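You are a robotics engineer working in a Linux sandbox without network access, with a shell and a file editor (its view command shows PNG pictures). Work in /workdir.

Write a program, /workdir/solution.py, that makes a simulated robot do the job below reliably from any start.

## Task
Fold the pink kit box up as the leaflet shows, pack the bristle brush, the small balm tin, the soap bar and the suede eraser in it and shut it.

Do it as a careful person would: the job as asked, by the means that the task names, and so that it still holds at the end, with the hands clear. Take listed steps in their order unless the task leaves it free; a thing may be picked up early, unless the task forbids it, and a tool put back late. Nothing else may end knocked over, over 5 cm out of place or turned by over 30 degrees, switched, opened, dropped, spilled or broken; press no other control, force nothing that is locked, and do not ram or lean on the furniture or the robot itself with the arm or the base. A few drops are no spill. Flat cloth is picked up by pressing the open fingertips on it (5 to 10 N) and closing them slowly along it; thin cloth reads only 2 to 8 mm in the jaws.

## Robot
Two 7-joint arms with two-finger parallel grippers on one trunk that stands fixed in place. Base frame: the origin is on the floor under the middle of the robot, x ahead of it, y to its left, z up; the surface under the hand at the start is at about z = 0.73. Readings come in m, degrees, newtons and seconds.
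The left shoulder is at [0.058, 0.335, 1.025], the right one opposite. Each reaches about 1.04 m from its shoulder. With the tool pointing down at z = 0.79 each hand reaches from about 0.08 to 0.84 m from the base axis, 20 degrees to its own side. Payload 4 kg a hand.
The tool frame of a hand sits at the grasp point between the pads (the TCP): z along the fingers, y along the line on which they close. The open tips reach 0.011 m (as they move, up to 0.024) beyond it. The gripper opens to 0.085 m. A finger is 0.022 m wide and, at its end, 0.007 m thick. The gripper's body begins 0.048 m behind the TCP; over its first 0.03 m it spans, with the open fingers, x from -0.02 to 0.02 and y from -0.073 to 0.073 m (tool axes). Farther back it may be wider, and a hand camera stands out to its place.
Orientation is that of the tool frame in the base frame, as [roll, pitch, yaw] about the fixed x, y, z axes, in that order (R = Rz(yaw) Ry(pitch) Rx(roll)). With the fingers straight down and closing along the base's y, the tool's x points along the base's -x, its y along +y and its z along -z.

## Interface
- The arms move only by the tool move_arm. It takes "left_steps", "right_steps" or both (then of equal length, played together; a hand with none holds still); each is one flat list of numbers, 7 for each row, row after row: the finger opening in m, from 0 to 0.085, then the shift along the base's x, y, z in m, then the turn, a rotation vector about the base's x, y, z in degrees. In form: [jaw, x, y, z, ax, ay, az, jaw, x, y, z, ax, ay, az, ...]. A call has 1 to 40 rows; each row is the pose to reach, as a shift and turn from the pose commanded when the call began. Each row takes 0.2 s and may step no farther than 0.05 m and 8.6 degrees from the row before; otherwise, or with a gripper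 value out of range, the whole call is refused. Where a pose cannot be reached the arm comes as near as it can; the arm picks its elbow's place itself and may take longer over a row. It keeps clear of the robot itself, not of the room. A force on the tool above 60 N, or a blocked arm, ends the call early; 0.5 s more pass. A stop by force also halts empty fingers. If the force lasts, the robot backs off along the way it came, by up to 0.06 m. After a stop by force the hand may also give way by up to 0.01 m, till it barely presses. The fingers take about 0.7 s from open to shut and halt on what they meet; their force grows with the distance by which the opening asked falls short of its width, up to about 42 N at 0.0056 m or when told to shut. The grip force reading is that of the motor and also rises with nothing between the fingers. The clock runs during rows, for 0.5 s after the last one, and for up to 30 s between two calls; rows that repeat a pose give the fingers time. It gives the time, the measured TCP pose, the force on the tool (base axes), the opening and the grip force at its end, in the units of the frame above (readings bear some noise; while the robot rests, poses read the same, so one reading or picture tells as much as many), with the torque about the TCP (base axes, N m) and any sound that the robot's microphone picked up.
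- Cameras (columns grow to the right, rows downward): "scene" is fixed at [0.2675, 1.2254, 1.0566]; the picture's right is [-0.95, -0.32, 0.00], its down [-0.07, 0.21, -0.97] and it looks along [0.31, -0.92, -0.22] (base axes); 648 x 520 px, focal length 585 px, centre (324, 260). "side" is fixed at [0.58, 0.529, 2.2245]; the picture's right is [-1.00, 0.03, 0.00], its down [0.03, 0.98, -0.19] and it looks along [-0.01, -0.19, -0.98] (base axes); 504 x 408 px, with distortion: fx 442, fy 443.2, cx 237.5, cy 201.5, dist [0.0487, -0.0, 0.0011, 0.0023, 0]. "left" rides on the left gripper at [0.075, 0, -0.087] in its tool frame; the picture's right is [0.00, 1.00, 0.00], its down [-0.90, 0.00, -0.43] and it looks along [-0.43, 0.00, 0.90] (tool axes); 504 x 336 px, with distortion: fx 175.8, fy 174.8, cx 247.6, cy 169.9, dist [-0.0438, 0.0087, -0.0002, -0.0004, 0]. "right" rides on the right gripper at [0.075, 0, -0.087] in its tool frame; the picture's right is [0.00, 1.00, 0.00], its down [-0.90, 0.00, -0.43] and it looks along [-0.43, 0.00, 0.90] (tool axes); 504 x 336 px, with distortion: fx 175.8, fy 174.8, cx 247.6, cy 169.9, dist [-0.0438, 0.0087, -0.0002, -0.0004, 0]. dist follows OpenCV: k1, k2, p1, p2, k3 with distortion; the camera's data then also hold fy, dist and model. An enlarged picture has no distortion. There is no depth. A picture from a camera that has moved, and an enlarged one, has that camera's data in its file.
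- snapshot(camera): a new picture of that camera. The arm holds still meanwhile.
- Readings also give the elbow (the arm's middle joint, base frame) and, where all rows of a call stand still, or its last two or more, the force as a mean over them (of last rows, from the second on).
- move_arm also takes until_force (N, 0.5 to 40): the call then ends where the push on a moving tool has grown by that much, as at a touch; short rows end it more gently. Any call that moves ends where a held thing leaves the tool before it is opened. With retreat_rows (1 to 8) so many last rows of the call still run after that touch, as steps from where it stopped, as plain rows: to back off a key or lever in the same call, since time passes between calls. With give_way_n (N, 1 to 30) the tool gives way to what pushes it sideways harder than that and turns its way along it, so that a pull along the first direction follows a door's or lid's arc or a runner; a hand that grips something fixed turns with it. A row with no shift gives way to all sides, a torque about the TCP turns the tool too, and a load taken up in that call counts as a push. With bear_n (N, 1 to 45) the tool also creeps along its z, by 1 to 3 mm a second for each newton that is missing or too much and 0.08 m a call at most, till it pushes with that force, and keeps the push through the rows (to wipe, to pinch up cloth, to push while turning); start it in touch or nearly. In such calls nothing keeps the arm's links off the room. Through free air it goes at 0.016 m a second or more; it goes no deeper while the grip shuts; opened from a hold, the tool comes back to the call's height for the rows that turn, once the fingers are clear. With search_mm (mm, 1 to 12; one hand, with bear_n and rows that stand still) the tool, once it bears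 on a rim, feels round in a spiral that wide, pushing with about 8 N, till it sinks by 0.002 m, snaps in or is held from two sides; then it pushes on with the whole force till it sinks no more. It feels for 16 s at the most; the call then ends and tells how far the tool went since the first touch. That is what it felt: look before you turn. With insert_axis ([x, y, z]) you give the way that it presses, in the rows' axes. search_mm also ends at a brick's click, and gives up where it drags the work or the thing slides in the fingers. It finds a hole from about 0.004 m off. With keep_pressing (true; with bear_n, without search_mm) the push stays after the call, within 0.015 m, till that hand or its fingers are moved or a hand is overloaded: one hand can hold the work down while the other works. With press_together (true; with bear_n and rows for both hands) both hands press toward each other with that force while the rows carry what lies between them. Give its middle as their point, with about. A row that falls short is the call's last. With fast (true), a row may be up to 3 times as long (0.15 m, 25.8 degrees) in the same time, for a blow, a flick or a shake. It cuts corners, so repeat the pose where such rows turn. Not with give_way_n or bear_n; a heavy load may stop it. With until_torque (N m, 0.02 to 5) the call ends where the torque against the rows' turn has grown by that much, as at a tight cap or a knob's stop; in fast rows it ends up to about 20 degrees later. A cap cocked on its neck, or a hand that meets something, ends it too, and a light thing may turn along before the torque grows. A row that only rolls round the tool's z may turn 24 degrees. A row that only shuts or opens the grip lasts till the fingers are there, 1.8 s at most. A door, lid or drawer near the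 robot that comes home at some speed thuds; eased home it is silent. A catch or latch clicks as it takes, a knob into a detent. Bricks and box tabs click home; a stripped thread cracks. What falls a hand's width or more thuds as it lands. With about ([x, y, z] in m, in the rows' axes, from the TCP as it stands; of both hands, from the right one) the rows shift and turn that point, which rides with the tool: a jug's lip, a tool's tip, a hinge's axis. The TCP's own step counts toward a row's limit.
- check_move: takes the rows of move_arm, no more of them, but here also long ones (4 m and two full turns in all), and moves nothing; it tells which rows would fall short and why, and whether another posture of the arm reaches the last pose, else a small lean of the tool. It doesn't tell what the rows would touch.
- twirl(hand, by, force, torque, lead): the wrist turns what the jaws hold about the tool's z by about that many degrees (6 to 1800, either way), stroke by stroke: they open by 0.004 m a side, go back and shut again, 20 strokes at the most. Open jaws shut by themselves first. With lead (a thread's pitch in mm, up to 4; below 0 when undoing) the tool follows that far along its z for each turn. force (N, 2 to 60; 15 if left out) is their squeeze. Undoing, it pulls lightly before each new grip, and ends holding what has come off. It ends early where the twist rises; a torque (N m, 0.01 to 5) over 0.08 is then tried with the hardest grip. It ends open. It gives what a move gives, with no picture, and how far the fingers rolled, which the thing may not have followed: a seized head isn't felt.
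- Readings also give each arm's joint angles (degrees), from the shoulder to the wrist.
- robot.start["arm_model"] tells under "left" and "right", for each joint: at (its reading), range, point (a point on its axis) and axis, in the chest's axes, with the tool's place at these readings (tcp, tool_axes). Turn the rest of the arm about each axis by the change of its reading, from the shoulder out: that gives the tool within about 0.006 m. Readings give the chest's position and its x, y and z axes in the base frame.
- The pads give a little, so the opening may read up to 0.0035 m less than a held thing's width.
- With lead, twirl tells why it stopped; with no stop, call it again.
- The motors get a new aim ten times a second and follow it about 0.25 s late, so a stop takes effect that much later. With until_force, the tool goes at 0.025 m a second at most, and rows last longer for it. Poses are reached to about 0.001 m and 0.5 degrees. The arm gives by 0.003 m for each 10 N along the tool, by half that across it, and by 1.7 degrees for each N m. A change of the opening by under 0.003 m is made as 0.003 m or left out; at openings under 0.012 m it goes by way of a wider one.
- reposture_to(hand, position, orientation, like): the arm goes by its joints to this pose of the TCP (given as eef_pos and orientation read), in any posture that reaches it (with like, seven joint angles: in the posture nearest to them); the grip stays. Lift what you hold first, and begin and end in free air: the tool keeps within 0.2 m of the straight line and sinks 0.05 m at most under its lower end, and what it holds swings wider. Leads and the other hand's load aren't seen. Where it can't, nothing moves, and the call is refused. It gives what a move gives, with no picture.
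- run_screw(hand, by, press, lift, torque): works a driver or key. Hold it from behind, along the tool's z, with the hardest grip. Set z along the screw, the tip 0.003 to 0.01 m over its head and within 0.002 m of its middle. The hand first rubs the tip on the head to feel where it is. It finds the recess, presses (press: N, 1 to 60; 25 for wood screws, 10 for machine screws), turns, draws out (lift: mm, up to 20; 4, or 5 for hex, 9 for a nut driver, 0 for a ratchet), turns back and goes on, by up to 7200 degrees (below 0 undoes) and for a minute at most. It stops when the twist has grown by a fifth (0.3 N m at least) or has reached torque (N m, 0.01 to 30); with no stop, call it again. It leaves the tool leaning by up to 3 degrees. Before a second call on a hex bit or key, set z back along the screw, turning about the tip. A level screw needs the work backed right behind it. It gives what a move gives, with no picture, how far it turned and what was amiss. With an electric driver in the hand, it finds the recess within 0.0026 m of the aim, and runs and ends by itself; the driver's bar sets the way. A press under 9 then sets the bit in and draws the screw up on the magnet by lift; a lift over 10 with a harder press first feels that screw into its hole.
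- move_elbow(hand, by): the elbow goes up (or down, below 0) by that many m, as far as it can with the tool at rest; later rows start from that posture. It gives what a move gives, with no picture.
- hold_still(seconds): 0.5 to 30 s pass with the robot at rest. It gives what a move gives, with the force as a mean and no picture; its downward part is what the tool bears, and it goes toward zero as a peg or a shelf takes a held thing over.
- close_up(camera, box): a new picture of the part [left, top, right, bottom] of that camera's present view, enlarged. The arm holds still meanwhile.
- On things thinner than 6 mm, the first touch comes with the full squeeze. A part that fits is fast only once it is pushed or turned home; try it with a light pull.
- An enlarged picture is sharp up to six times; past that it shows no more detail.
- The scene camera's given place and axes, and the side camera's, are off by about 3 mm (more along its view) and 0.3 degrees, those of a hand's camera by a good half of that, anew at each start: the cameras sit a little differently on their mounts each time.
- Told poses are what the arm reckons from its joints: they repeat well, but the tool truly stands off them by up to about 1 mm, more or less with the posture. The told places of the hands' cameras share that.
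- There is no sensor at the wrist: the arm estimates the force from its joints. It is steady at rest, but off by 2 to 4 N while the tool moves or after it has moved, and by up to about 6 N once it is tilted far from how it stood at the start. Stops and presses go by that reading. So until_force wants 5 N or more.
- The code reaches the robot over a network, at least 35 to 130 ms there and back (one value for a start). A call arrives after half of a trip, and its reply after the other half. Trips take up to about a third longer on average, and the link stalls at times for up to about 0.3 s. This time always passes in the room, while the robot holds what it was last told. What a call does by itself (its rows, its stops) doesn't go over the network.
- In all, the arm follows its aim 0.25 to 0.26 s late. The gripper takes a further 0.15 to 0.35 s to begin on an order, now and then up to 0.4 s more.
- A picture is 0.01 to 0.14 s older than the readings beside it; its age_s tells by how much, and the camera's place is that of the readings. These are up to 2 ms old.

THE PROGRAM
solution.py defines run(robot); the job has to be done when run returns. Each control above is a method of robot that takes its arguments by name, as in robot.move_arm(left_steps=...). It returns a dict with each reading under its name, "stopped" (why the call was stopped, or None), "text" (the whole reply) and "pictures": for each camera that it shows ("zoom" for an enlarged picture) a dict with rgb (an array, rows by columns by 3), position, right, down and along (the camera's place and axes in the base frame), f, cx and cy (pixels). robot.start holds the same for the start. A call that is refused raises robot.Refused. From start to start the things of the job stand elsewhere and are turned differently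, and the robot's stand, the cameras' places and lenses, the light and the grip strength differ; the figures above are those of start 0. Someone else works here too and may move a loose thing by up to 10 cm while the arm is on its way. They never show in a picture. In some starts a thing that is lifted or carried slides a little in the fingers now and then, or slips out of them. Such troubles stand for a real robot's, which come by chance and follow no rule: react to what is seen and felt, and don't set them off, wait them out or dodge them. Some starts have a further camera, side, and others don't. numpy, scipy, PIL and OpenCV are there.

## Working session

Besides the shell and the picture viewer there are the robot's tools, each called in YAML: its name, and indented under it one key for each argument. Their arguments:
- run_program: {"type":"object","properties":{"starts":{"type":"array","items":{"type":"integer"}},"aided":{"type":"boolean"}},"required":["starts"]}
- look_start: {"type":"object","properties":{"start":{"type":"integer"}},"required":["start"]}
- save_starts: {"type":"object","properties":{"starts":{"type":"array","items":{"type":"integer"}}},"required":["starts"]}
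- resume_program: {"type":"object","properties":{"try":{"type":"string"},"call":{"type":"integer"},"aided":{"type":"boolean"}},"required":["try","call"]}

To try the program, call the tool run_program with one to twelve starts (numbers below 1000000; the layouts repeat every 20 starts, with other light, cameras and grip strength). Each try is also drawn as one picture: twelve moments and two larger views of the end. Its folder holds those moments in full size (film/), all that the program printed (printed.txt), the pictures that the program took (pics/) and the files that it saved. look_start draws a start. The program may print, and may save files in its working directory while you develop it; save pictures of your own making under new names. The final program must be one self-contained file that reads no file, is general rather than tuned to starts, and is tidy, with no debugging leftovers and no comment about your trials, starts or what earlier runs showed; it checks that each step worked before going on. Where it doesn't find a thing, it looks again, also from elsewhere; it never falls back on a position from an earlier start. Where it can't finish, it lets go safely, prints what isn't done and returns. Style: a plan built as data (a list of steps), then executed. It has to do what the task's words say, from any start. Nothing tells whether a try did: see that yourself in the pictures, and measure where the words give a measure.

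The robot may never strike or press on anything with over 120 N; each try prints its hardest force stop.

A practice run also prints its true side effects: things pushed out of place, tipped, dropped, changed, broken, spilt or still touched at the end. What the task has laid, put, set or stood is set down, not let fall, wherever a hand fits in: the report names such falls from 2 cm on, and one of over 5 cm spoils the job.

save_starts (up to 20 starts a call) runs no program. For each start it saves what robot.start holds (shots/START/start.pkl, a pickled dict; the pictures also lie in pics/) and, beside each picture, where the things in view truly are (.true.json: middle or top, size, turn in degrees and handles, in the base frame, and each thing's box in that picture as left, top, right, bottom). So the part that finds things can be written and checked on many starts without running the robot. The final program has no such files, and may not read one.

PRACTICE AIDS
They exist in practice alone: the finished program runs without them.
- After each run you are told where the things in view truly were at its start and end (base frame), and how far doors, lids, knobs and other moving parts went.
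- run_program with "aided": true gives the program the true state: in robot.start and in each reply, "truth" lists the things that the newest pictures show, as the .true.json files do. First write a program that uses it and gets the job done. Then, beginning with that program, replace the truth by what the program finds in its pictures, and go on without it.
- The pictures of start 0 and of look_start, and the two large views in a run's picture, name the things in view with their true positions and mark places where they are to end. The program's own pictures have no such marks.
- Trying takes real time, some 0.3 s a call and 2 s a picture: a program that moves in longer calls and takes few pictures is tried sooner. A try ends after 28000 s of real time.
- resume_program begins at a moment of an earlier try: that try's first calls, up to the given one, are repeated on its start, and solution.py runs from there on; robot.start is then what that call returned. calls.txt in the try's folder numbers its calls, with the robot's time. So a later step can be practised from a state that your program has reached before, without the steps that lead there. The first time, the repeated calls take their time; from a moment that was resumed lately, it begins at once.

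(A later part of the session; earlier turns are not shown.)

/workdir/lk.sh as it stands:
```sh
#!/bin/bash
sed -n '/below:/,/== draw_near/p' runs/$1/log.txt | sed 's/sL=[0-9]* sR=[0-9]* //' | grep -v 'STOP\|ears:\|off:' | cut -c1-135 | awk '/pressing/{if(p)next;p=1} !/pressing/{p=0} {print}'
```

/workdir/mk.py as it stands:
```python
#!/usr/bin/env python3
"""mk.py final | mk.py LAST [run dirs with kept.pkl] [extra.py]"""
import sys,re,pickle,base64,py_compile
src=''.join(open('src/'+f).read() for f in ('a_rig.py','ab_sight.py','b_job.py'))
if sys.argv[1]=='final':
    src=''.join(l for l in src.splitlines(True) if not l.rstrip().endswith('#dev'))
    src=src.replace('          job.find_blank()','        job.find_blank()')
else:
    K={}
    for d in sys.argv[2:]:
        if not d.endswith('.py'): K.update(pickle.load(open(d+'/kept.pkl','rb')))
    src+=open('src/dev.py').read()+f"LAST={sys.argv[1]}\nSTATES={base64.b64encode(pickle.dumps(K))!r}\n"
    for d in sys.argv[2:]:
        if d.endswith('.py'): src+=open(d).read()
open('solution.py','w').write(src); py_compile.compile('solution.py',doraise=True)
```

```bash
cd /workdir && for d in runs/117_*; do echo $d; grep -h 'below:\|upright:\|roll w\|PRINT\|click\|== lock_front\|REPOST' $d/log.txt | sed 's/sL=[0-9]* sR=[0-9]* //; s/|l z.*|r/|r/' | cut -c1-170; done
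```

```text
runs/117_start21
   REPOSTURE left [-6.5, 27.0, -10.2, 89.2, -11.5, 63.9, -87.3] [ 0.4  0.   0.2 -0.2 -0.   0. ]
[101] below: fw=90 top=18 in=95 box 442,157,1 |r z38 e2,0,3 F-1,-1,6
[102] upright: fw=90 top=13 in=102 box 442,157,1 |r z45 e2,-0,1 F-1,-1,2
[104] roll w=18.5: fw=91 top=21 in=136 box 439,157,1 |r z25 e4,1,4 F5,-1,5
   NOTE 111 heard: click, click
[120] == lock_front  t=228 [437.8 155.2   0.4] m0.98 fw=89/89 top=89/86 in=91/93 sL=89/89 sR=90/89 err [ 0.4 -1.   0.3] J l17,80,20 r17,129,63
runs/117_start25
   REPOSTURE left [-6.4, 27.0, -10.2, 89.1, -11.2, 64.0, -87.8] [ 0.5  0.4  0.3  0.  -0.  -0.3]
[100] below: fw=90 top=18 in=93 box 467,112,2 |r z38 e1,-1,3 F-1,-0,6
[101] upright: fw=90 top=14 in=99 box 467,112,2 |r z45 e1,-1,1 F1,-1,2
[102] roll w=17.3: fw=91 top=27 in=134 box 467,112,2 |r z25 e4,0,4 F6,2,7
   NOTE 110 heard: click, click
[119] == lock_front  t=224 [464.4 110.3   1.3] m0.98 fw=89/89 top=90/88 in=90/91 sL=90/89 sR=89/89 err [-0.8 -1.1  0.1] J l16,88,20 r14,118,55
runs/117_start26
   REPOSTURE left [-5.2, 26.8, -8.4, 89.3, -12.5, 64.1, -86.6] [-0.1 -0.5 -0.1 -0.1  0.  -0. ]
   REPOSTURE right [29.7, 38.2, -6.0, 68.9, -9.4, 64.8, -120.9] [ 0.6 -0.3  0.3 -0.2 -0.2  0.1]
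[102] below: fw=90 top=17 in=94 box 490,55,1 |r z38 e1,1,3 F0,1,7
[103] upright: fw=89 top=14 in=103 box 490,55,1 |r z44 e-0,-0,0 F1,-1,4
[104] roll w=17.6: fw=91 top=24 in=136 box 488,55,1 |r z25 e4,1,3 F6,-0,8
   NOTE 110 heard: click, click
[121] == lock_front  t=231 [487.8  52.4  -0. ] m0.97 fw=88/89 top=90/85 in=90/94 sL=89/89 sR=90/89 err [ 0.2 -0.4  0.1] J l20,95,21 r12,115,65
runs/117_start27
   REPOSTURE left [-5.8, 26.9, -9.4, 89.1, -11.7, 64.1, -87.4] [-0.1  0.1 -0.1 -0.   0.1 -0.2]
[104] below: fw=90 top=15 in=94 box 571,170,0 |r z39 e1,-0,4 F1,-3,4
[105] upright: fw=89 top=12 in=102 box 572,170,0 |r z45 e1,-1,1 F2,-2,3
[106] roll w=16.8: fw=91 top=24 in=136 box 571,170,0 |r z27 e5,0,5 F6,-0,8
   NOTE 111 heard: click, click
[121] == lock_front  t=240 [568.7 168.2  -0.9] m0.98 fw=89/89 top=89/84 in=90/95 sL=89/89 sR=89/89 err [-0.9  0.  -0. ] J l33,84,19 r29,117,50
runs/117_start29
   REPOSTURE left [-6.3, 27.1, -10.1, 89.1, -11.3, 64.1, -87.7] [ 0.5  0.1 -0.1 -0.   0.1 -0.3]
   REPOSTURE right [29.9, 38.4, -5.4, 68.6, -10.0, 65.2, -120.3] [ 0.2 -0.1 -0.1  0.   0.1  0.1]
[108] below: fw=90 top=14 in=96 box 565,264,-1 |r z38 e1,1,3 F-2,1,6
[109] upright: fw=90 top=9 in=105 box 566,264,-1 |r z44 e-0,-0,-0 F-1,0,0
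[110] roll w=17.6: fw=91 top=20 in=137 box 566,264,-1 |r z28 e4,1,6 F4,-0,8
   NOTE 117 heard: click, click
[126] == lock_front  t=244 [563.4 261.4  -2.3] m0.98 fw=89/89 top=91/87 in=89/92 sL=90/89 sR=89/89 err [-0.8  0.2  0. ] J l36,74,18 r38,127,46
runs/117_start302
   REPOSTURE left [-6.2, 27.0, -9.7, 89.2, -11.8, 64.1, -87.3] [-0.3  0.1 -0.2 -0.   0.1 -0. ]
   REPOSTURE right [29.8, 38.2, -5.6, 68.8, -9.9, 65.0, -120.2] [ 0.2 -0.2  0.8  0.1  0.   0. ]
[104] below: fw=90 top=23 in=89 box 514,214,-3 |r z38 e2,0,4 F-1,-2,7
[105] upright: fw=90 top=18 in=95 box 514,214,-3 |r z45 e2,-1,1 F0,-0,3
[106] roll w=17.7: fw=91 top=26 in=135 box 513,214,-3 |r z24 e6,-0,2 F6,1,4
   NOTE 112 heard: click, click
[122] == lock_front  t=237 [508.4 213.5  -4.1] m0.98 fw=89/89 top=91/85 in=90/94 sL=89/89 sR=89/89 err [-1.   0.1  0. ] J l31,76,20 r29,130,54
runs/117_start314
   REPOSTURE left [-6.2, 26.8, -9.7, 89.4, -11.9, 63.8, -86.9] [-0.3 -0.1  0.1 -0.2 -0.1  0.1]
[100] below: fw=90 top=27 in=87 box 466,117,6 |r z36 e1,0,1 F-2,-2,5
[101] upright: fw=88 top=23 in=98 box 466,117,6 |r z43 e1,-1,-1 F-0,-4,4
[102] roll w=15.1: fw=91 top=36 in=131 box 463,116,5 |r z22 e4,0,0 F5,-2,4
   NOTE 108 heard: click, click
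[120] == lock_front  t=239 [461.  116.4   4.7] m0.98 fw=88/89 top=89/87 in=90/92 sL=90/90 sR=90/90 err [ 0.4  0.6 -0.1] J l14,89,19 r17,119,66
runs/117_start32
   REPOSTURE left [-6.3, 27.0, -9.7, 89.1, -11.9, 64.1, -87.0] [ 0.1  0.6 -0.  -0.1  0.   0.1]
[101] below: fw=90 top=21 in=91 box 501,114,-2 |r z39 e1,-0,4 F1,0,7
[102] upright: fw=90 top=16 in=99 box 501,114,-2 |r z45 e-0,-1,1 F-1,-1,1
[103] roll w=16.8: fw=91 top=26 in=135 box 501,114,-2 |r z25 e3,0,4 F5,1,5
   NOTE 108 heard: click, click
[119] == lock_front  t=232 [498.2 112.4  -2.9] m0.98 fw=89/89 top=90/85 in=89/94 sL=89/89 sR=90/89 err [-1.8 -0.2  0.3] J l24,87,20 r18,122,59
runs/117_start34
   REPOSTURE left [-0.4, 22.5, -7.0, 96.1, -13.9, 59.6, -94.0] [ 0.2  0.   0.4  0.1  0.1 -0.1]
[100] below: fw=90 top=19 in=92 box 464,116,6 |r z38 e2,1,3 F0,1,4
[101] upright: fw=90 top=16 in=99 box 464,117,6 |r z44 e2,-0,0 F1,1,1
[102] roll w=17.2: fw=91 top=26 in=135 box 463,116,5 |r z24 e6,1,3 F7,1,6
   NOTE 108 heard: click, click
[119] == lock_front  t=225 [459.6 115.3   4.2] m0.98 fw=89/89 top=90/86 in=90/93 sL=90/89 sR=89/89 err [-0.6  0.3 -0.2] J l14,91,21 r12,114,52
runs/117_start35
   REPOSTURE right [33.1, 33.6, -5.4, 77.5, -9.9, 59.8, -124.8] [ 0.2 -0.3 -0.6  0.1  0.  -0. ]
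   REPOSTURE left [-11.3, 23.0, -14.9, 96.0, -10.5, 62.0, -85.5] [-0.1 -0.3  0.7 -0.2  0.  -0. ]
[101] below: fw=90 top=21 in=87 box 444,161,-1 |r z39 e1,1,4 F-0,0,6
[102] upright: fw=89 top=18 in=97 box 444,161,-1 |r z46 e0,0,1 F0,-1,4
[103] roll w=16.4: fw=91 top=28 in=134 box 444,161,-2 |r z26 e5,0,4 F5,-1,7
   NOTE 108 heard: click, click
[117] == lock_front  t=230 [439.4 159.9  -2.9] m0.98 fw=89/89 top=91/85 in=89/94 sL=90/89 sR=89/89 err [-0.4  0.7  0.2] J l19,82,24 r20,132,59
```

```bash
cd /workdir && ./mk.py final && awk 'length>120' solution.py; grep -nE '#dev|truth|show\(|record\(|log\(' solution.py; cp solution.py v/solution_118.py; wc -l solution.py
```

```text
311:        colour = np.log(cv2.GaussianBlur(rgb, (0, 0), 0.6) + 4) @ COLOUR_AXES.T
369:        image, places = self.from_above(np.dstack([np.log(self.light + 0.05), self.free]), *area)
479:            fault = np.sum(abs(np.log((vec(max(sides), min(sides)) + 1) / 1000 / good.patch)))
1193 solution.py
```

run_program:
  starts: [323,324,325,326,327,328,329,330,331,332,333,334]

```text
start 323: the program ran to its end; ended at 659 s after 361 calls; force stops 0; side effects: none; picture: runs/118_start323/film.png
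truly, at the start (base frame, m): pink kit box middle [0.502, 0.123, 0.731], turned -90.0 degrees; bristle brush middle [0.555, -0.21, 0.749], turned -90.0 degrees; pink kit box inside top [0.503, 0.123, 0.733], turned -90.0 degrees; small balm tin middle [0.48, -0.145, 0.748], turned -90.0 degrees; soap bar middle [0.475, -0.238, 0.748], turned -86.0 degrees; suede eraser middle [0.402, -0.18, 0.747], turned -95.0 degrees; goods board middle [0.48, -0.19, 0.734], turned -90.0 degrees; pink kit box left side middle [0.501, 0.239, 0.731], turned to 0.0 degrees (shut 90.0, open 0.0); pink kit box back wall middle [0.603, 0.123, 0.731], turned to -0.0 degrees (shut 90.0, open 0.0); pink kit box left back ear middle [0.602, 0.239, 0.731], turned to 0.0 degrees (shut 90.0, open 0.0); pink kit box front wall middle [0.4, 0.122, 0.731], turned to -0.0 degrees (shut 90.0, open 0.0); pink kit box left front ear middle [0.399, 0.238, 0.731], turned to -0.0 degrees (shut 90.0, open 0.0); pink kit box wall top middle [0.373, 0.122, 0.731], turned to -0.0 degrees (shut 90.0, open 0.0); pink kit box right side middle [0.502, 0.007, 0.731], turned to 0.0 degrees (shut 90.0, open 0.0); pink kit box inner wall middle [0.345, 0.122, 0.731], turned to 0.0 degrees (shut 90.0, open 0.0); pink kit box right back ear middle [0.603, 0.007, 0.731], turned to 0.0 degrees (shut 90.0, open 0.0)
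truly, at the end (base frame, m): pink kit box middle [0.421, 0.118, 0.731], turned -89.0 degrees; bristle brush middle [0.451, 0.15, 0.743], turned -88.0 degrees; pink kit box inside top [0.422, 0.118, 0.733], turned -89.0 degrees; small balm tin middle [0.396, 0.151, 0.742], turned -90.0 degrees; soap bar middle [0.4, 0.075, 0.742], turned -89.0 degrees; suede eraser middle [0.453, 0.073, 0.741], turned -88.0 degrees; pink kit box right lid wing middle [0.425, 0.03, 0.758], turned to 87.8 degrees (shut 90.0, open 0.0); pink kit box right side middle [0.423, 0.026, 0.756], turned to 89.5 degrees (shut 90.0, open 0.0); pink kit box left lid wing middle [0.421, 0.205, 0.758], turned to 87.8 degrees (shut 90.0, open 0.0); pink kit box left back ear middle [0.492, 0.183, 0.756], turned to 91.9 degrees (shut 90.0, open 0.0); pink kit box lid middle [0.425, 0.118, 0.777], turned to 92.2 degrees (shut 90.0, open 0.0); pink kit box left side middle [0.419, 0.209, 0.756], turned to 89.6 degrees (shut 90.0, open 0.0); pink kit box right back ear middle [0.495, 0.055, 0.756], turned to 89.9 degrees (shut 90.0, open 0.0); pink kit box wall top middle [0.347, 0.116, 0.781], turned to 87.0 degrees (shut 90.0, open 0.0); pink kit box right front ear middle [0.349, 0.054, 0.756], turned to 89.6 degrees (shut 90.0, open 0.0); pink kit box back wall middle [0.497, 0.119, 0.756], turned to 90.4 degrees (shut 90.0, open 0.0)
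truly, parts that move: pink kit box left side turns from 90 (shut) to 0 (open) degrees: 0 at the start, 0 to 137.3 on the way, 89.6 at the end; pink kit box back wall turns from 90 (shut) to 0 (open) degrees: -0 at the start, -2.9 to 90.5 on the way, 90.4 at the end; pink kit box left back ear turns from 90 (shut) to 0 (open) degrees: 0 at the start, -4.8 to 172 on the way, 91.9 at the end; pink kit box front wall turns from 90 (shut) to 0 (open) degrees: -0 at the start, -0.1 to 90.7 on the way, 89.4 at the end; pink kit box left front ear turns from 90 (shut) to 0 (open) degrees: -0 at the start, -4.8 to 171.9 on the way, 89.6 at the end; pink kit box wall top turns from 90 (shut) to 0 (open) degrees: -0 at the start, -0 to 89 on the way, 87 at the end; pink kit box right side turns from 90 (shut) to 0 (open) degrees: 0 at the start, 0 to 136.9 on the way, 89.5 at the end; pink kit box inner wall turns from 90 (shut) to 0 (open) degrees: 0 at the start, 0 to 136.2 on the way, 92.1 at the end
pack the soap bar: stopped in row 9 (right hand): the held thing left the tool; the commanded pose is now the measured one
The box is folded, packed and shut.

start 324: the program ran to its end; ended at 674 s after 347 calls; force stops 0; side effects: none; picture: runs/118_start324/film.png
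truly, at the start (base frame, m): pink kit box middle [0.464, 0.169, 0.731], turned -89.0 degrees; bristle brush middle [0.505, -0.16, 0.749], turned -90.0 degrees; pink kit box inside top [0.465, 0.169, 0.733], turned -89.0 degrees; small balm tin middle [0.43, -0.095, 0.748], turned -90.0 degrees; soap bar middle [0.425, -0.188, 0.748], turned -86.0 degrees; suede eraser middle [0.352, -0.13, 0.747], turned -95.0 degrees; pink kit box back wall middle [0.565, 0.17, 0.731], turned to -0.0 degrees (shut 90.0, open 0.0); pink kit box left side middle [0.462, 0.285, 0.731], turned to 0.0 degrees (shut 90.0, open 0.0); pink kit box left back ear middle [0.563, 0.286, 0.731], turned to 0.0 degrees (shut 90.0, open 0.0); pink kit box front wall middle [0.362, 0.168, 0.731], turned to -0.0 degrees (shut 90.0, open 0.0); pink kit box right side middle [0.465, 0.053, 0.731], turned to 0.0 degrees (shut 90.0, open 0.0); goods board middle [0.43, -0.14, 0.734], turned -90.0 degrees; pink kit box right back ear middle [0.565, 0.054, 0.731], turned to 0.0 degrees (shut 90.0, open 0.0); pink kit box lid middle [0.661, 0.171, 0.731], turned to 0.0 degrees (shut 90.0, open 0.0); pink kit box left front ear middle [0.36, 0.284, 0.731], turned to -0.0 degrees (shut 90.0, open 0.0); pink kit box wall top middle [0.334, 0.168, 0.731], turned to -0.0 degrees (shut 90.0, open 0.0)
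truly, at the end (base frame, m): pink kit box middle [0.38, 0.164, 0.731], turned -89.0 degrees; bristle brush middle [0.411, 0.199, 0.743], turned -89.0 degrees; pink kit box inside top [0.381, 0.164, 0.733], turned -89.0 degrees; small balm tin middle [0.356, 0.198, 0.742], turned -92.0 degrees; soap bar middle [0.36, 0.127, 0.742], turned -89.0 degrees; suede eraser middle [0.413, 0.119, 0.741], turned -89.0 degrees; pink kit box right lid wing middle [0.384, 0.076, 0.758], turned to 87.8 degrees (shut 90.0, open 0.0); pink kit box right side middle [0.382, 0.072, 0.756], turned to 89.5 degrees (shut 90.0, open 0.0); pink kit box lid middle [0.385, 0.164, 0.777], turned to 92.3 degrees (shut 90.0, open 0.0); pink kit box left lid wing middle [0.381, 0.252, 0.758], turned to 87.8 degrees (shut 90.0, open 0.0); pink kit box left back ear middle [0.451, 0.23, 0.756], turned to 92.3 degrees (shut 90.0, open 0.0); pink kit box left side middle [0.378, 0.256, 0.756], turned to 89.6 degrees (shut 90.0, open 0.0); pink kit box right back ear middle [0.454, 0.101, 0.756], turned to 89.8 degrees (shut 90.0, open 0.0); pink kit box wall top middle [0.306, 0.163, 0.781], turned to 87.4 degrees (shut 90.0, open 0.0); pink kit box right front ear middle [0.308, 0.1, 0.756], turned to 89.6 degrees (shut 90.0, open 0.0); pink kit box back wall middle [0.456, 0.165, 0.756], turned to 90.3 degrees (shut 90.0, open 0.0)
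truly, parts that move: pink kit box back wall turns from 90 (shut) to 0 (open) degrees: -0 at the start, -2.2 to 90.6 on the way, 90.3 at the end; pink kit box left side turns from 90 (shut) to 0 (open) degrees: 0 at the start, 0 to 136.5 on the way, 89.6 at the end; pink kit box left back ear turns from 90 (shut) to 0 (open) degrees: 0 at the start, -3.5 to 172 on the way, 92.3 at the end; pink kit box front wall turns from 90 (shut) to 0 (open) degrees: -0 at the start, -0.1 to 90.6 on the way, 89.4 at the end; pink kit box right side turns from 90 (shut) to 0 (open) degrees: 0 at the start, 0 to 137.6 on the way, 89.5 at the end; pink kit box right back ear turns from 90 (shut) to 0 (open) degrees: 0 at the start, -5.3 to 172 on the way, 89.8 at the end; pink kit box lid turns from 90 (shut) to 0 (open) degrees: 0 at the start, 0 to 92.3 on the way, 92.3 at the end; pink kit box left front ear turns from 90 (shut) to 0 (open) degrees: -0 at the start, -3.5 to 171.8 on the way, 89.6 at the end
pack the small balm tin: the small balm tin is not in the fingers
The box is folded, packed and shut.

start 325: the program ran to its end; ended at 648 s after 336 calls; force stops 0; side effects: none; picture: runs/118_start325/film.png
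truly, at the start (base frame, m): pink kit box middle [0.464, 0.113, 0.731], turned -89.0 degrees; bristle brush middle [0.505, -0.21, 0.749], turned -90.0 degrees; pink kit box inside top [0.466, 0.113, 0.733], turned -89.0 degrees; small balm tin middle [0.43, -0.145, 0.748], turned -90.0 degrees; soap bar middle [0.425, -0.238, 0.748], turned -86.0 degrees; suede eraser middle [0.352, -0.18, 0.747], turned -95.0 degrees; goods board middle [0.43, -0.19, 0.734], turned -90.0 degrees; pink kit box front wall middle [0.363, 0.111, 0.731], turned to -0.0 degrees (shut 90.0, open 0.0); pink kit box left side middle [0.462, 0.229, 0.731], turned to 0.0 degrees (shut 90.0, open 0.0); pink kit box wall top middle [0.335, 0.11, 0.731], turned to -0.0 degrees (shut 90.0, open 0.0); pink kit box left front ear middle [0.36, 0.227, 0.731], turned to -0.0 degrees (shut 90.0, open 0.0); pink kit box back wall middle [0.565, 0.114, 0.731], turned to -0.0 degrees (shut 90.0, open 0.0); pink kit box inner wall middle [0.307, 0.11, 0.731], turned to 0.0 degrees (shut 90.0, open 0.0); pink kit box right side middle [0.466, -0.004, 0.731], turned to 0.0 degrees (shut 90.0, open 0.0); pink kit box left back ear middle [0.563, 0.23, 0.731], turned to 0.0 degrees (shut 90.0, open 0.0); pink kit box right front ear middle [0.364, -0.005, 0.731], turned to -0.0 degrees (shut 90.0, open 0.0)
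truly, at the end (base frame, m): pink kit box middle [0.384, 0.105, 0.731], turned -90.0 degrees; bristle brush middle [0.415, 0.14, 0.743], turned -89.0 degrees; small balm tin middle [0.36, 0.143, 0.742], turned -92.0 degrees; soap bar middle [0.365, 0.065, 0.742], turned -89.0 degrees; suede eraser middle [0.417, 0.06, 0.741], turned -89.0 degrees; pink kit box right lid wing middle [0.387, 0.018, 0.758], turned to 87.8 degrees (shut 90.0, open 0.0); pink kit box right side middle [0.385, 0.014, 0.756], turned to 89.6 degrees (shut 90.0, open 0.0); pink kit box lid middle [0.389, 0.106, 0.777], turned to 92.2 degrees (shut 90.0, open 0.0); pink kit box left back ear middle [0.456, 0.17, 0.756], turned to 92.1 degrees (shut 90.0, open 0.0); pink kit box left lid wing middle [0.386, 0.193, 0.758], turned to 87.8 degrees (shut 90.0, open 0.0); pink kit box left side middle [0.384, 0.197, 0.756], turned to 89.6 degrees (shut 90.0, open 0.0); pink kit box right back ear middle [0.457, 0.042, 0.756], turned to 91.8 degrees (shut 90.0, open 0.0); pink kit box wall top middle [0.311, 0.105, 0.781], turned to 86.8 degrees (shut 90.0, open 0.0); pink kit box back wall middle [0.461, 0.106, 0.756], turned to 90.4 degrees (shut 90.0, open 0.0); pink kit box inner wall middle [0.315, 0.105, 0.757], turned to 92.3 degrees (shut 90.0, open 0.0); pink kit box lid flap middle [0.319, 0.105, 0.754], turned to 90.5 degrees (shut 90.0, open 0.0)
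truly, parts that move: pink kit box front wall turns from 90 (shut) to 0 (open) degrees: -0 at the start, -0.1 to 90.7 on the way, 89.4 at the end; pink kit box left side turns from 90 (shut) to 0 (open) degrees: 0 at the start, 0 to 137.2 on the way, 89.6 at the end; pink kit box wall top turns from 90 (shut) to 0 (open) degrees: -0 at the start, -0 to 88.2 on the way, 86.8 at the end; pink kit box left front ear turns from 90 (shut) to 0 (open) degrees: -0 at the start, -4.7 to 172 on the way, 89.6 at the end; pink kit box back wall turns from 90 (shut) to 0 (open) degrees: -0 at the start, -1.2 to 90.6 on the way, 90.4 at the end; pink kit box inner wall turns from 90 (shut) to 0 (open) degrees: 0 at the start, 0 to 132.8 on the way, 92.3 at the end; pink kit box right side turns from 90 (shut) to 0 (open) degrees: 0 at the start, 0 to 136.8 on the way, 89.6 at the end; pink kit box left back ear turns from 90 (shut) to 0 (open) degrees: 0 at the start, -4.6 to 172 on the way, 92.1 at the end
The box is folded, packed and shut.

start 326: the program ran to its end; ended at 635 s after 342 calls; force stops 0; side effects: none; picture: runs/118_start326/film.png
truly, at the start (base frame, m): pink kit box middle [0.485, 0.055, 0.731], turned -90.0 degrees; bristle brush middle [0.555, -0.26, 0.749], turned -90.0 degrees; pink kit box inside top [0.487, 0.055, 0.733], turned -90.0 degrees; small balm tin middle [0.48, -0.195, 0.748], turned -90.0 degrees; soap bar middle [0.475, -0.288, 0.748], turned -86.0 degrees; suede eraser middle [0.402, -0.23, 0.747], turned -95.0 degrees; pink kit box back wall middle [0.587, 0.055, 0.731], turned to -0.0 degrees (shut 90.0, open 0.0); pink kit box left back ear middle [0.586, 0.171, 0.731], turned to 0.0 degrees (shut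 90.0, open 0.0); pink kit box left side middle [0.485, 0.171, 0.731], turned to 0.0 degrees (shut 90.0, open 0.0); pink kit box lid middle [0.683, 0.055, 0.731], turned to 0.0 degrees (shut 90.0, open 0.0); pink kit box front wall middle [0.384, 0.055, 0.731], turned to -0.0 degrees (shut 90.0, open 0.0); pink kit box right back ear middle [0.586, -0.061, 0.731], turned to 0.0 degrees (shut 90.0, open 0.0); pink kit box right side middle [0.485, -0.061, 0.731], turned to 0.0 degrees (shut 90.0, open 0.0); pink kit box left lid wing middle [0.686, 0.161, 0.731], turned to 0.0 degrees (shut 90.0, open 0.0); pink kit box left front ear middle [0.383, 0.171, 0.731], turned to -0.0 degrees (shut 90.0, open 0.0); pink kit box wall top middle [0.356, 0.055, 0.731], turned to -0.0 degrees (shut 90.0, open 0.0)
truly, at the end (base frame, m): pink kit box middle [0.403, 0.051, 0.731], turned -90.0 degrees; bristle brush middle [0.433, 0.085, 0.743], turned -89.0 degrees; pink kit box inside top [0.405, 0.051, 0.733], turned -90.0 degrees; small balm tin middle [0.377, 0.087, 0.742], turned -91.0 degrees; soap bar middle [0.381, 0.014, 0.742], turned -90.0 degrees; suede eraser middle [0.434, 0.002, 0.741], turned -90.0 degrees; pink kit box right lid wing middle [0.406, -0.037, 0.758], turned to 87.8 degrees (shut 90.0, open 0.0); pink kit box right side middle [0.403, -0.041, 0.756], turned to 89.5 degrees (shut 90.0, open 0.0); pink kit box lid middle [0.408, 0.051, 0.777], turned to 92.3 degrees (shut 90.0, open 0.0); pink kit box left lid wing middle [0.405, 0.139, 0.758], turned to 87.8 degrees (shut 90.0, open 0.0); pink kit box left back ear middle [0.476, 0.115, 0.756], turned to 89.8 degrees (shut 90.0, open 0.0); pink kit box left side middle [0.403, 0.143, 0.756],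 turned to 89.5 degrees (shut 90.0, open 0.0); pink kit box right back ear middle [0.476, -0.013, 0.756], turned to 89.8 degrees (shut 90.0, open 0.0); pink kit box wall top middle [0.329, 0.051, 0.781], turned to 86.3 degrees (shut 90.0, open 0.0); pink kit box right front ear middle [0.33, -0.012, 0.756], turned to 89.6 degrees (shut 90.0, open 0.0); pink kit box back wall middle [0.479, 0.051, 0.756], turned to 90.3 degrees (shut 90.0, open 0.0)
truly, parts that move: pink kit box back wall turns from 90 (shut) to 0 (open) degrees: -0 at the start, -2.1 to 90.6 on the way, 90.3 at the end; pink kit box left back ear turns from 90 (shut) to 0 (open) degrees: 0 at the start, -4.1 to 172 on the way, 89.8 at the end; pink kit box left side turns from 90 (shut) to 0 (open) degrees: 0 at the start, 0 to 136.9 on the way, 89.5 at the end; pink kit box lid turns from 90 (shut) to 0 (open) degrees: 0 at the start, 0 to 92.3 on the way, 92.3 at the end; pink kit box front wall turns from 90 (shut) to 0 (open) degrees: -0 at the start, -0.1 to 90.7 on the way, 89.4 at the end; pink kit box right back ear turns from 90 (shut) to 0 (open) degrees: 0 at the start, -4.1 to 172 on the way, 89.8 at the end; pink kit box right side turns from 90 (shut) to 0 (open) degrees: 0 at the start, 0 to 136.9 on the way, 89.5 at the end; pink kit box left lid wing turns from 90 (shut) to 0 (open) degrees: 0 at the start, 0 to 94.3 on the way, 87.8 at the end
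The box is folded, packed and shut.

start 327: the program ran to its end; ended at 653 s after 346 calls; force stops 0; side effects: none; picture: runs/118_start327/film.png
truly, at the start (base frame, m): pink kit box middle [0.567, 0.167, 0.731], turned -91.0 degrees; bristle brush middle [0.605, -0.16, 0.749], turned -90.0 degrees; pink kit box inside top [0.569, 0.167, 0.733], turned -91.0 degrees; small balm tin middle [0.53, -0.095, 0.748], turned -90.0 degrees; soap bar middle [0.525, -0.188, 0.748], turned -86.0 degrees; suede eraser middle [0.452, -0.13, 0.747], turned -95.0 degrees; pink kit box wall top middle [0.438, 0.169, 0.731], turned to -0.0 degrees (shut 90.0, open 0.0); pink kit box inner wall middle [0.411, 0.169, 0.731], turned to 0.0 degrees (shut 90.0, open 0.0); goods board middle [0.53, -0.14, 0.734], turned -90.0 degrees; pink kit box front wall middle [0.466, 0.168, 0.731], turned to -0.0 degrees (shut 90.0, open 0.0); pink kit box right front ear middle [0.463, 0.052, 0.731], turned to -0.0 degrees (shut 90.0, open 0.0); pink kit box left front ear middle [0.467, 0.285, 0.731], turned to -0.0 degrees (shut 90.0, open 0.0); pink kit box right side middle [0.566, 0.051, 0.731], turned to 0.0 degrees (shut 90.0, open 0.0); pink kit box left side middle [0.569, 0.283, 0.731], turned to 0.0 degrees (shut 90.0, open 0.0); pink kit box back wall middle [0.669, 0.166, 0.731], turned to -0.0 degrees (shut 90.0, open 0.0); pink kit box right back ear middle [0.667, 0.05, 0.731], turned to 0.0 degrees (shut 90.0, open 0.0)
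truly, at the end (base frame, m): pink kit box middle [0.439, 0.165, 0.731], turned -88.0 degrees; bristle brush middle [0.47, 0.2, 0.743], turned -88.0 degrees; pink kit box inside top [0.441, 0.165, 0.733], turned -88.0 degrees; small balm tin middle [0.414, 0.201, 0.742], turned -89.0 degrees; soap bar middle [0.42, 0.124, 0.742], turned -88.0 degrees; suede eraser middle [0.474, 0.122, 0.741], turned -89.0 degrees; pink kit box right lid wing middle [0.444, 0.077, 0.758], turned to 87.8 degrees (shut 90.0, open 0.0); pink kit box right side middle [0.442, 0.073, 0.756], turned to 89.5 degrees (shut 90.0, open 0.0); pink kit box lid middle [0.444, 0.165, 0.777], turned to 92.3 degrees (shut 90.0, open 0.0); pink kit box left lid wing middle [0.439, 0.253, 0.758], turned to 87.8 degrees (shut 90.0, open 0.0); pink kit box left back ear middle [0.508, 0.231, 0.756], turned to 94.0 degrees (shut 90.0, open 0.0); pink kit box left side middle [0.436, 0.257, 0.756], turned to 89.7 degrees (shut 90.0, open 0.0); pink kit box right back ear middle [0.514, 0.103, 0.756], turned to 89.8 degrees (shut 90.0, open 0.0); pink kit box wall top middle [0.365, 0.162, 0.781], turned to 86.1 degrees (shut 90.0, open 0.0); pink kit box right front ear middle [0.368, 0.1, 0.756], turned to 89.6 degrees (shut 90.0, open 0.0); pink kit box back wall middle [0.515, 0.167, 0.756], turned to 90.3 degrees (shut 90.0, open 0.0)
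truly, parts that move: pink kit box wall top turns from 90 (shut) to 0 (open) degrees: -0 at the start, -0 to 87.5 on the way, 86.1 at the end; pink kit box inner wall turns from 90 (shut) to 0 (open) degrees: 0 at the start, 0 to 135.2 on the way, 93 at the end; pink kit box front wall turns from 90 (shut) to 0 (open) degrees: -0 at the start, -0.1 to 90.7 on the way, 89.4 at the end; pink kit box right front ear turns from 90 (shut) to 0 (open) degrees: -0 at the start, -4.1 to 172 on the way, 89.6 at the end; pink kit box left front ear turns from 90 (shut) to 0 (open) degrees: -0 at the start, -2.9 to 171.8 on the way, 89.6 at the end; pink kit box right side turns from 90 (shut) to 0 (open) degrees: 0 at the start, 0 to 136.9 on the way, 89.5 at the end; pink kit box left side turns from 90 (shut) to 0 (open) degrees: 0 at the start, 0 to 136.1 on the way, 89.7 at the end; pink kit box back wall turns from 90 (shut) to 0 (open) degrees: -0 at the start, -2.8 to 90.7 on the way, 90.3 at the end
The box is folded, packed and shut.

start 328: the program ran to its end; ended at 638 s after 339 calls; force stops 0; side effects: none; picture: runs/118_start328/film.png
truly, at the start (base frame, m): pink kit box middle [0.504, 0.113, 0.731], turned -87.0 degrees; bristle brush middle [0.555, -0.21, 0.749], turned -90.0 degrees; pink kit box inside top [0.505, 0.113, 0.733], turned -87.0 degrees; small balm tin middle [0.48, -0.145, 0.748], turned -90.0 degrees; soap bar middle [0.475, -0.238, 0.748], turned -86.0 degrees; suede eraser middle [0.402, -0.18, 0.747], turned -95.0 degrees; pink kit box back wall middle [0.605, 0.117, 0.731], turned to -0.0 degrees (shut 90.0, open 0.0); pink kit box left side middle [0.498, 0.229, 0.731], turned to 0.0 degrees (shut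 90.0, open 0.0); pink kit box front wall middle [0.402, 0.108, 0.731], turned to -0.0 degrees (shut 90.0, open 0.0); pink kit box left back ear middle [0.599, 0.233, 0.731], turned to 0.0 degrees (shut 90.0, open 0.0); pink kit box right side middle [0.509, -0.003, 0.731], turned to 0.0 degrees (shut 90.0, open 0.0); pink kit box right back ear middle [0.61, 0.002, 0.731], turned to 0.0 degrees (shut 90.0, open 0.0); pink kit box wall top middle [0.375, 0.107, 0.731], turned to -0.0 degrees (shut 90.0, open 0.0); pink kit box left front ear middle [0.396, 0.224, 0.731], turned to -0.0 degrees (shut 90.0, open 0.0); pink kit box lid middle [0.701, 0.122, 0.731], turned to 0.0 degrees (shut 90.0, open 0.0); pink kit box right front ear middle [0.407, -0.008, 0.731], turned to -0.0 degrees (shut 90.0, open 0.0)
truly, at the end (base frame, m): pink kit box middle [0.422, 0.108, 0.731], turned -86.0 degrees; bristle brush middle [0.45, 0.144, 0.743], turned -86.0 degrees; pink kit box inside top [0.423, 0.108, 0.733], turned -86.0 degrees; small balm tin middle [0.395, 0.143, 0.742], turned -90.0 degrees; soap bar middle [0.404, 0.066, 0.742], turned -86.0 degrees; suede eraser middle [0.457, 0.064, 0.741], turned -86.0 degrees; pink kit box right lid wing middle [0.431, 0.02, 0.758], turned to 87.8 degrees (shut 90.0, open 0.0); pink kit box right side middle [0.429, 0.016, 0.756], turned to 89.5 degrees (shut 90.0, open 0.0); pink kit box lid middle [0.426, 0.108, 0.777], turned to 92.3 degrees (shut 90.0, open 0.0); pink kit box left lid wing middle [0.418, 0.195, 0.758], turned to 87.8 degrees (shut 90.0, open 0.0); pink kit box left back ear middle [0.49, 0.177, 0.756], turned to 89.8 degrees (shut 90.0, open 0.0); pink kit box left side middle [0.415, 0.199, 0.756],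 turned to 89.5 degrees (shut 90.0, open 0.0); pink kit box right back ear middle [0.5, 0.049, 0.756], turned to 89.8 degrees (shut 90.0, open 0.0); pink kit box wall top middle [0.348, 0.102, 0.781], turned to 85.8 degrees (shut 90.0, open 0.0); pink kit box right front ear middle [0.353, 0.04, 0.756], turned to 89.6 degrees (shut 90.0, open 0.0); pink kit box back wall middle [0.498, 0.113, 0.756], turned to 90.3 degrees (shut 90.0, open 0.0)
truly, parts that move: pink kit box back wall turns from 90 (shut) to 0 (open) degrees: -0 at the start, -2.7 to 90.5 on the way, 90.3 at the end; pink kit box left side turns from 90 (shut) to 0 (open) degrees: 0 at the start, 0 to 136.5 on the way, 89.5 at the end; pink kit box front wall turns from 90 (shut) to 0 (open) degrees: -0 at the start, -0.1 to 90.7 on the way, 89.4 at the end; pink kit box left back ear turns from 90 (shut) to 0 (open) degrees: 0 at the start, -3.4 to 172 on the way, 89.8 at the end; pink kit box right side turns from 90 (shut) to 0 (open) degrees: 0 at the start, 0 to 136.7 on the way, 89.5 at the end; pink kit box right back ear turns from 90 (shut) to 0 (open) degrees: 0 at the start, -3.8 to 172 on the way, 89.8 at the end; pink kit box wall top turns from 90 (shut) to 0 (open) degrees: -0 at the start, -0 to 87.2 on the way, 85.8 at the end; pink kit box left front ear turns from 90 (shut) to 0 (open) degrees: -0 at the start, -3.5 to 172 on the way, 89.6 at the end
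The box is folded, packed and shut.

start 329: the program ran to its end; ended at 712 s after 373 calls; force stops 0; side effects: none; picture: runs/118_start329/film.png
truly, at the start (base frame, m): pink kit box middle [0.561, 0.262, 0.731], turned -92.0 degrees; bristle brush middle [0.605, -0.06, 0.749], turned -90.0 degrees; pink kit box inside top [0.563, 0.262, 0.733], turned -92.0 degrees; small balm tin middle [0.53, 0.005, 0.748], turned -90.0 degrees; soap bar middle [0.525, -0.088, 0.748], turned -86.0 degrees; suede eraser middle [0.452, -0.03, 0.747], turned -95.0 degrees; goods board middle [0.53, -0.04, 0.734], turned -90.0 degrees; pink kit box front wall middle [0.46, 0.266, 0.731], turned to -0.0 degrees (shut 90.0, open 0.0); pink kit box wall top middle [0.432, 0.267, 0.731], turned to -0.0 degrees (shut 90.0, open 0.0); pink kit box inner wall middle [0.405, 0.268, 0.731], turned to 0.0 degrees (shut 90.0, open 0.0); pink kit box right front ear middle [0.455, 0.15, 0.731], turned to -0.0 degrees (shut 90.0, open 0.0); pink kit box left front ear middle [0.463, 0.382, 0.731], turned to -0.0 degrees (shut 90.0, open 0.0); pink kit box right side middle [0.557, 0.146, 0.731], turned to 0.0 degrees (shut 90.0, open 0.0); pink kit box left side middle [0.565, 0.378, 0.731], turned to 0.0 degrees (shut 90.0, open 0.0); pink kit box back wall middle [0.663, 0.259, 0.731], turned to -0.0 degrees (shut 90.0, open 0.0); pink kit box right back ear middle [0.658, 0.143, 0.731], turned to 0.0 degrees (shut 90.0, open 0.0)
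truly, at the end (base frame, m): pink kit box middle [0.438, 0.27, 0.731], turned -91.0 degrees; bristle brush middle [0.469, 0.301, 0.743], turned -91.0 degrees; small balm tin middle [0.414, 0.307, 0.742], turned -90.0 degrees; soap bar middle [0.415, 0.229, 0.742], turned -90.0 degrees; suede eraser middle [0.468, 0.222, 0.741], turned -90.0 degrees; pink kit box right lid wing middle [0.44, 0.182, 0.758], turned to 87.8 degrees (shut 90.0, open 0.0); pink kit box right side middle [0.437, 0.178, 0.756], turned to 89.5 degrees (shut 90.0, open 0.0); pink kit box lid middle [0.443, 0.27, 0.777], turned to 92.7 degrees (shut 90.0, open 0.0); pink kit box left lid wing middle [0.441, 0.358, 0.758], turned to 87.8 degrees (shut 90.0, open 0.0); pink kit box left back ear middle [0.512, 0.333, 0.756], turned to 89.6 degrees (shut 90.0, open 0.0); pink kit box left side middle [0.439, 0.362, 0.756], turned to 89.5 degrees (shut 90.0, open 0.0); pink kit box wall top middle [0.364, 0.271, 0.781], turned to 86.4 degrees (shut 90.0, open 0.0); pink kit box back wall middle [0.514, 0.269, 0.756], turned to 89.9 degrees (shut 90.0, open 0.0); pink kit box inner wall middle [0.368, 0.271, 0.757], turned to 92.8 degrees (shut 90.0, open 0.0); pink kit box left front ear middle [0.365, 0.333, 0.756], turned to 89.6 degrees (shut 90.0, open 0.0); pink kit box lid flap middle [0.373, 0.271, 0.754], turned to 91.1 degrees (shut 90.0, open 0.0)
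truly, parts that move: pink kit box front wall turns from 90 (shut) to 0 (open) degrees: -0 at the start, -0.1 to 90.7 on the way, 89.4 at the end; pink kit box wall top turns from 90 (shut) to 0 (open) degrees: -0 at the start, -0 to 87.8 on the way, 86.4 at the end; pink kit box inner wall turns from 90 (shut) to 0 (open) degrees: 0 at the start, 0 to 135.8 on the way, 92.8 at the end; pink kit box right front ear turns from 90 (shut) to 0 (open) degrees: -0 at the start, -6 to 172 on the way, 89.6 at the end; pink kit box left front ear turns from 90 (shut) to 0 (open) degrees: -0 at the start, -3.1 to 171.6 on the way, 89.6 at the end; pink kit box right side turns from 90 (shut) to 0 (open) degrees: 0 at the start, 0 to 137.9 on the way, 89.5 at the end; pink kit box left side turns from 90 (shut) to 0 (open) degrees: 0 at the start, 0 to 136.3 on the way, 89.5 at the end; pink kit box back wall turns from 90 (shut) to 0 (open) degrees: -0 at the start, -3.2 to 90.6 on the way, 89.9 at the end
pack the soap bar: the soap bar is not in the fingers
The box is folded, packed and shut.

start 330: the program ran to its end; ended at 644 s after 342 calls; force stops 0; side effects: none; picture: runs/118_start330/film.png
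truly, at the start (base frame, m): pink kit box middle [0.466, 0.164, 0.731], turned -91.0 degrees; bristle brush middle [0.505, -0.16, 0.749], turned -90.0 degrees; pink kit box inside top [0.467, 0.164, 0.733], turned -91.0 degrees; small balm tin middle [0.43, -0.095, 0.748], turned -90.0 degrees; soap bar middle [0.425, -0.188, 0.748], turned -86.0 degrees; suede eraser middle [0.352, -0.13, 0.747], turned -95.0 degrees; pink kit box back wall middle [0.567, 0.161, 0.731], turned to -0.0 degrees (shut 90.0, open 0.0); pink kit box right back ear middle [0.563, 0.045, 0.731], turned to 0.0 degrees (shut 90.0, open 0.0); pink kit box right side middle [0.463, 0.047, 0.731], turned to 0.0 degrees (shut 90.0, open 0.0); pink kit box lid middle [0.663, 0.159, 0.731], turned to 0.0 degrees (shut 90.0, open 0.0); pink kit box left back ear middle [0.569, 0.277, 0.731], turned to 0.0 degrees (shut 90.0, open 0.0); pink kit box left side middle [0.468, 0.28, 0.731], turned to 0.0 degrees (shut 90.0, open 0.0); pink kit box front wall middle [0.364, 0.166, 0.731], turned to -0.0 degrees (shut 90.0, open 0.0); pink kit box right lid wing middle [0.663, 0.053, 0.731], turned to 0.0 degrees (shut 90.0, open 0.0); pink kit box left lid wing middle [0.669, 0.264, 0.731], turned to 0.0 degrees (shut 90.0, open 0.0); pink kit box right front ear middle [0.36, 0.05, 0.731], turned to -0.0 degrees (shut 90.0, open 0.0)
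truly, at the end (base frame, m): pink kit box middle [0.382, 0.163, 0.731], turned -90.0 degrees; bristle brush middle [0.414, 0.194, 0.743], turned -91.0 degrees; pink kit box inside top [0.383, 0.163, 0.733], turned -90.0 degrees; small balm tin middle [0.358, 0.2, 0.742], turned -91.0 degrees; soap bar middle [0.362, 0.122, 0.742], turned -90.0 degrees; suede eraser middle [0.415, 0.117, 0.741], turned -91.0 degrees; pink kit box right lid wing middle [0.384, 0.075, 0.758], turned to 87.8 degrees (shut 90.0, open 0.0); pink kit box right side middle [0.381, 0.071, 0.756], turned to 89.5 degrees (shut 90.0, open 0.0); pink kit box lid middle [0.387, 0.163, 0.777], turned to 92.4 degrees (shut 90.0, open 0.0); pink kit box left back ear middle [0.455, 0.226, 0.756], turned to 89.7 degrees (shut 90.0, open 0.0); pink kit box left lid wing middle [0.385, 0.25, 0.758], turned to 87.8 degrees (shut 90.0, open 0.0); pink kit box left side middle [0.382, 0.254, 0.756], turned to 89.5 degrees (shut 90.0, open 0.0); pink kit box right back ear middle [0.455, 0.098, 0.756], turned to 89.7 degrees (shut 90.0, open 0.0); pink kit box wall top middle [0.308, 0.163, 0.781], turned to 88.3 degrees (shut 90.0, open 0.0); pink kit box right front ear middle [0.308, 0.1, 0.756], turned to 89.6 degrees (shut 90.0, open 0.0); pink kit box back wall middle [0.458, 0.162, 0.756], turned to 90.2 degrees (shut 90.0, open 0.0)
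truly, parts that move: pink kit box back wall turns from 90 (shut) to 0 (open) degrees: -0 at the start, -3 to 90.6 on the way, 90.2 at the end; pink kit box right back ear turns from 90 (shut) to 0 (open) degrees: 0 at the start, -4.1 to 172 on the way, 89.7 at the end; pink kit box right side turns from 90 (shut) to 0 (open) degrees: 0 at the start, 0 to 136.9 on the way, 89.5 at the end; pink kit box lid turns from 90 (shut) to 0 (open) degrees: 0 at the start, 0 to 92.4 on the way, 92.4 at the end; pink kit box left back ear turns from 90 (shut) to 0 (open) degrees: 0 at the start, -3.7 to 172 on the way, 89.7 at the end; pink kit box left side turns from 90 (shut) to 0 (open) degrees: 0 at the start, 0 to 136.6 on the way, 89.5 at the end; pink kit box front wall turns from 90 (shut) to 0 (open) degrees: -0 at the start, -0.1 to 90.6 on the way, 89.4 at the end; pink kit box right lid wing turns from 90 (shut) to 0 (open) degrees: 0 at the start, 0 to 94.7 on the way, 87.8 at the end
The box is folded, packed and shut.

start 331: the program ran to its end; ended at 616 s after 339 calls; force stops 0; side effects: none; picture: runs/118_start331/film.png
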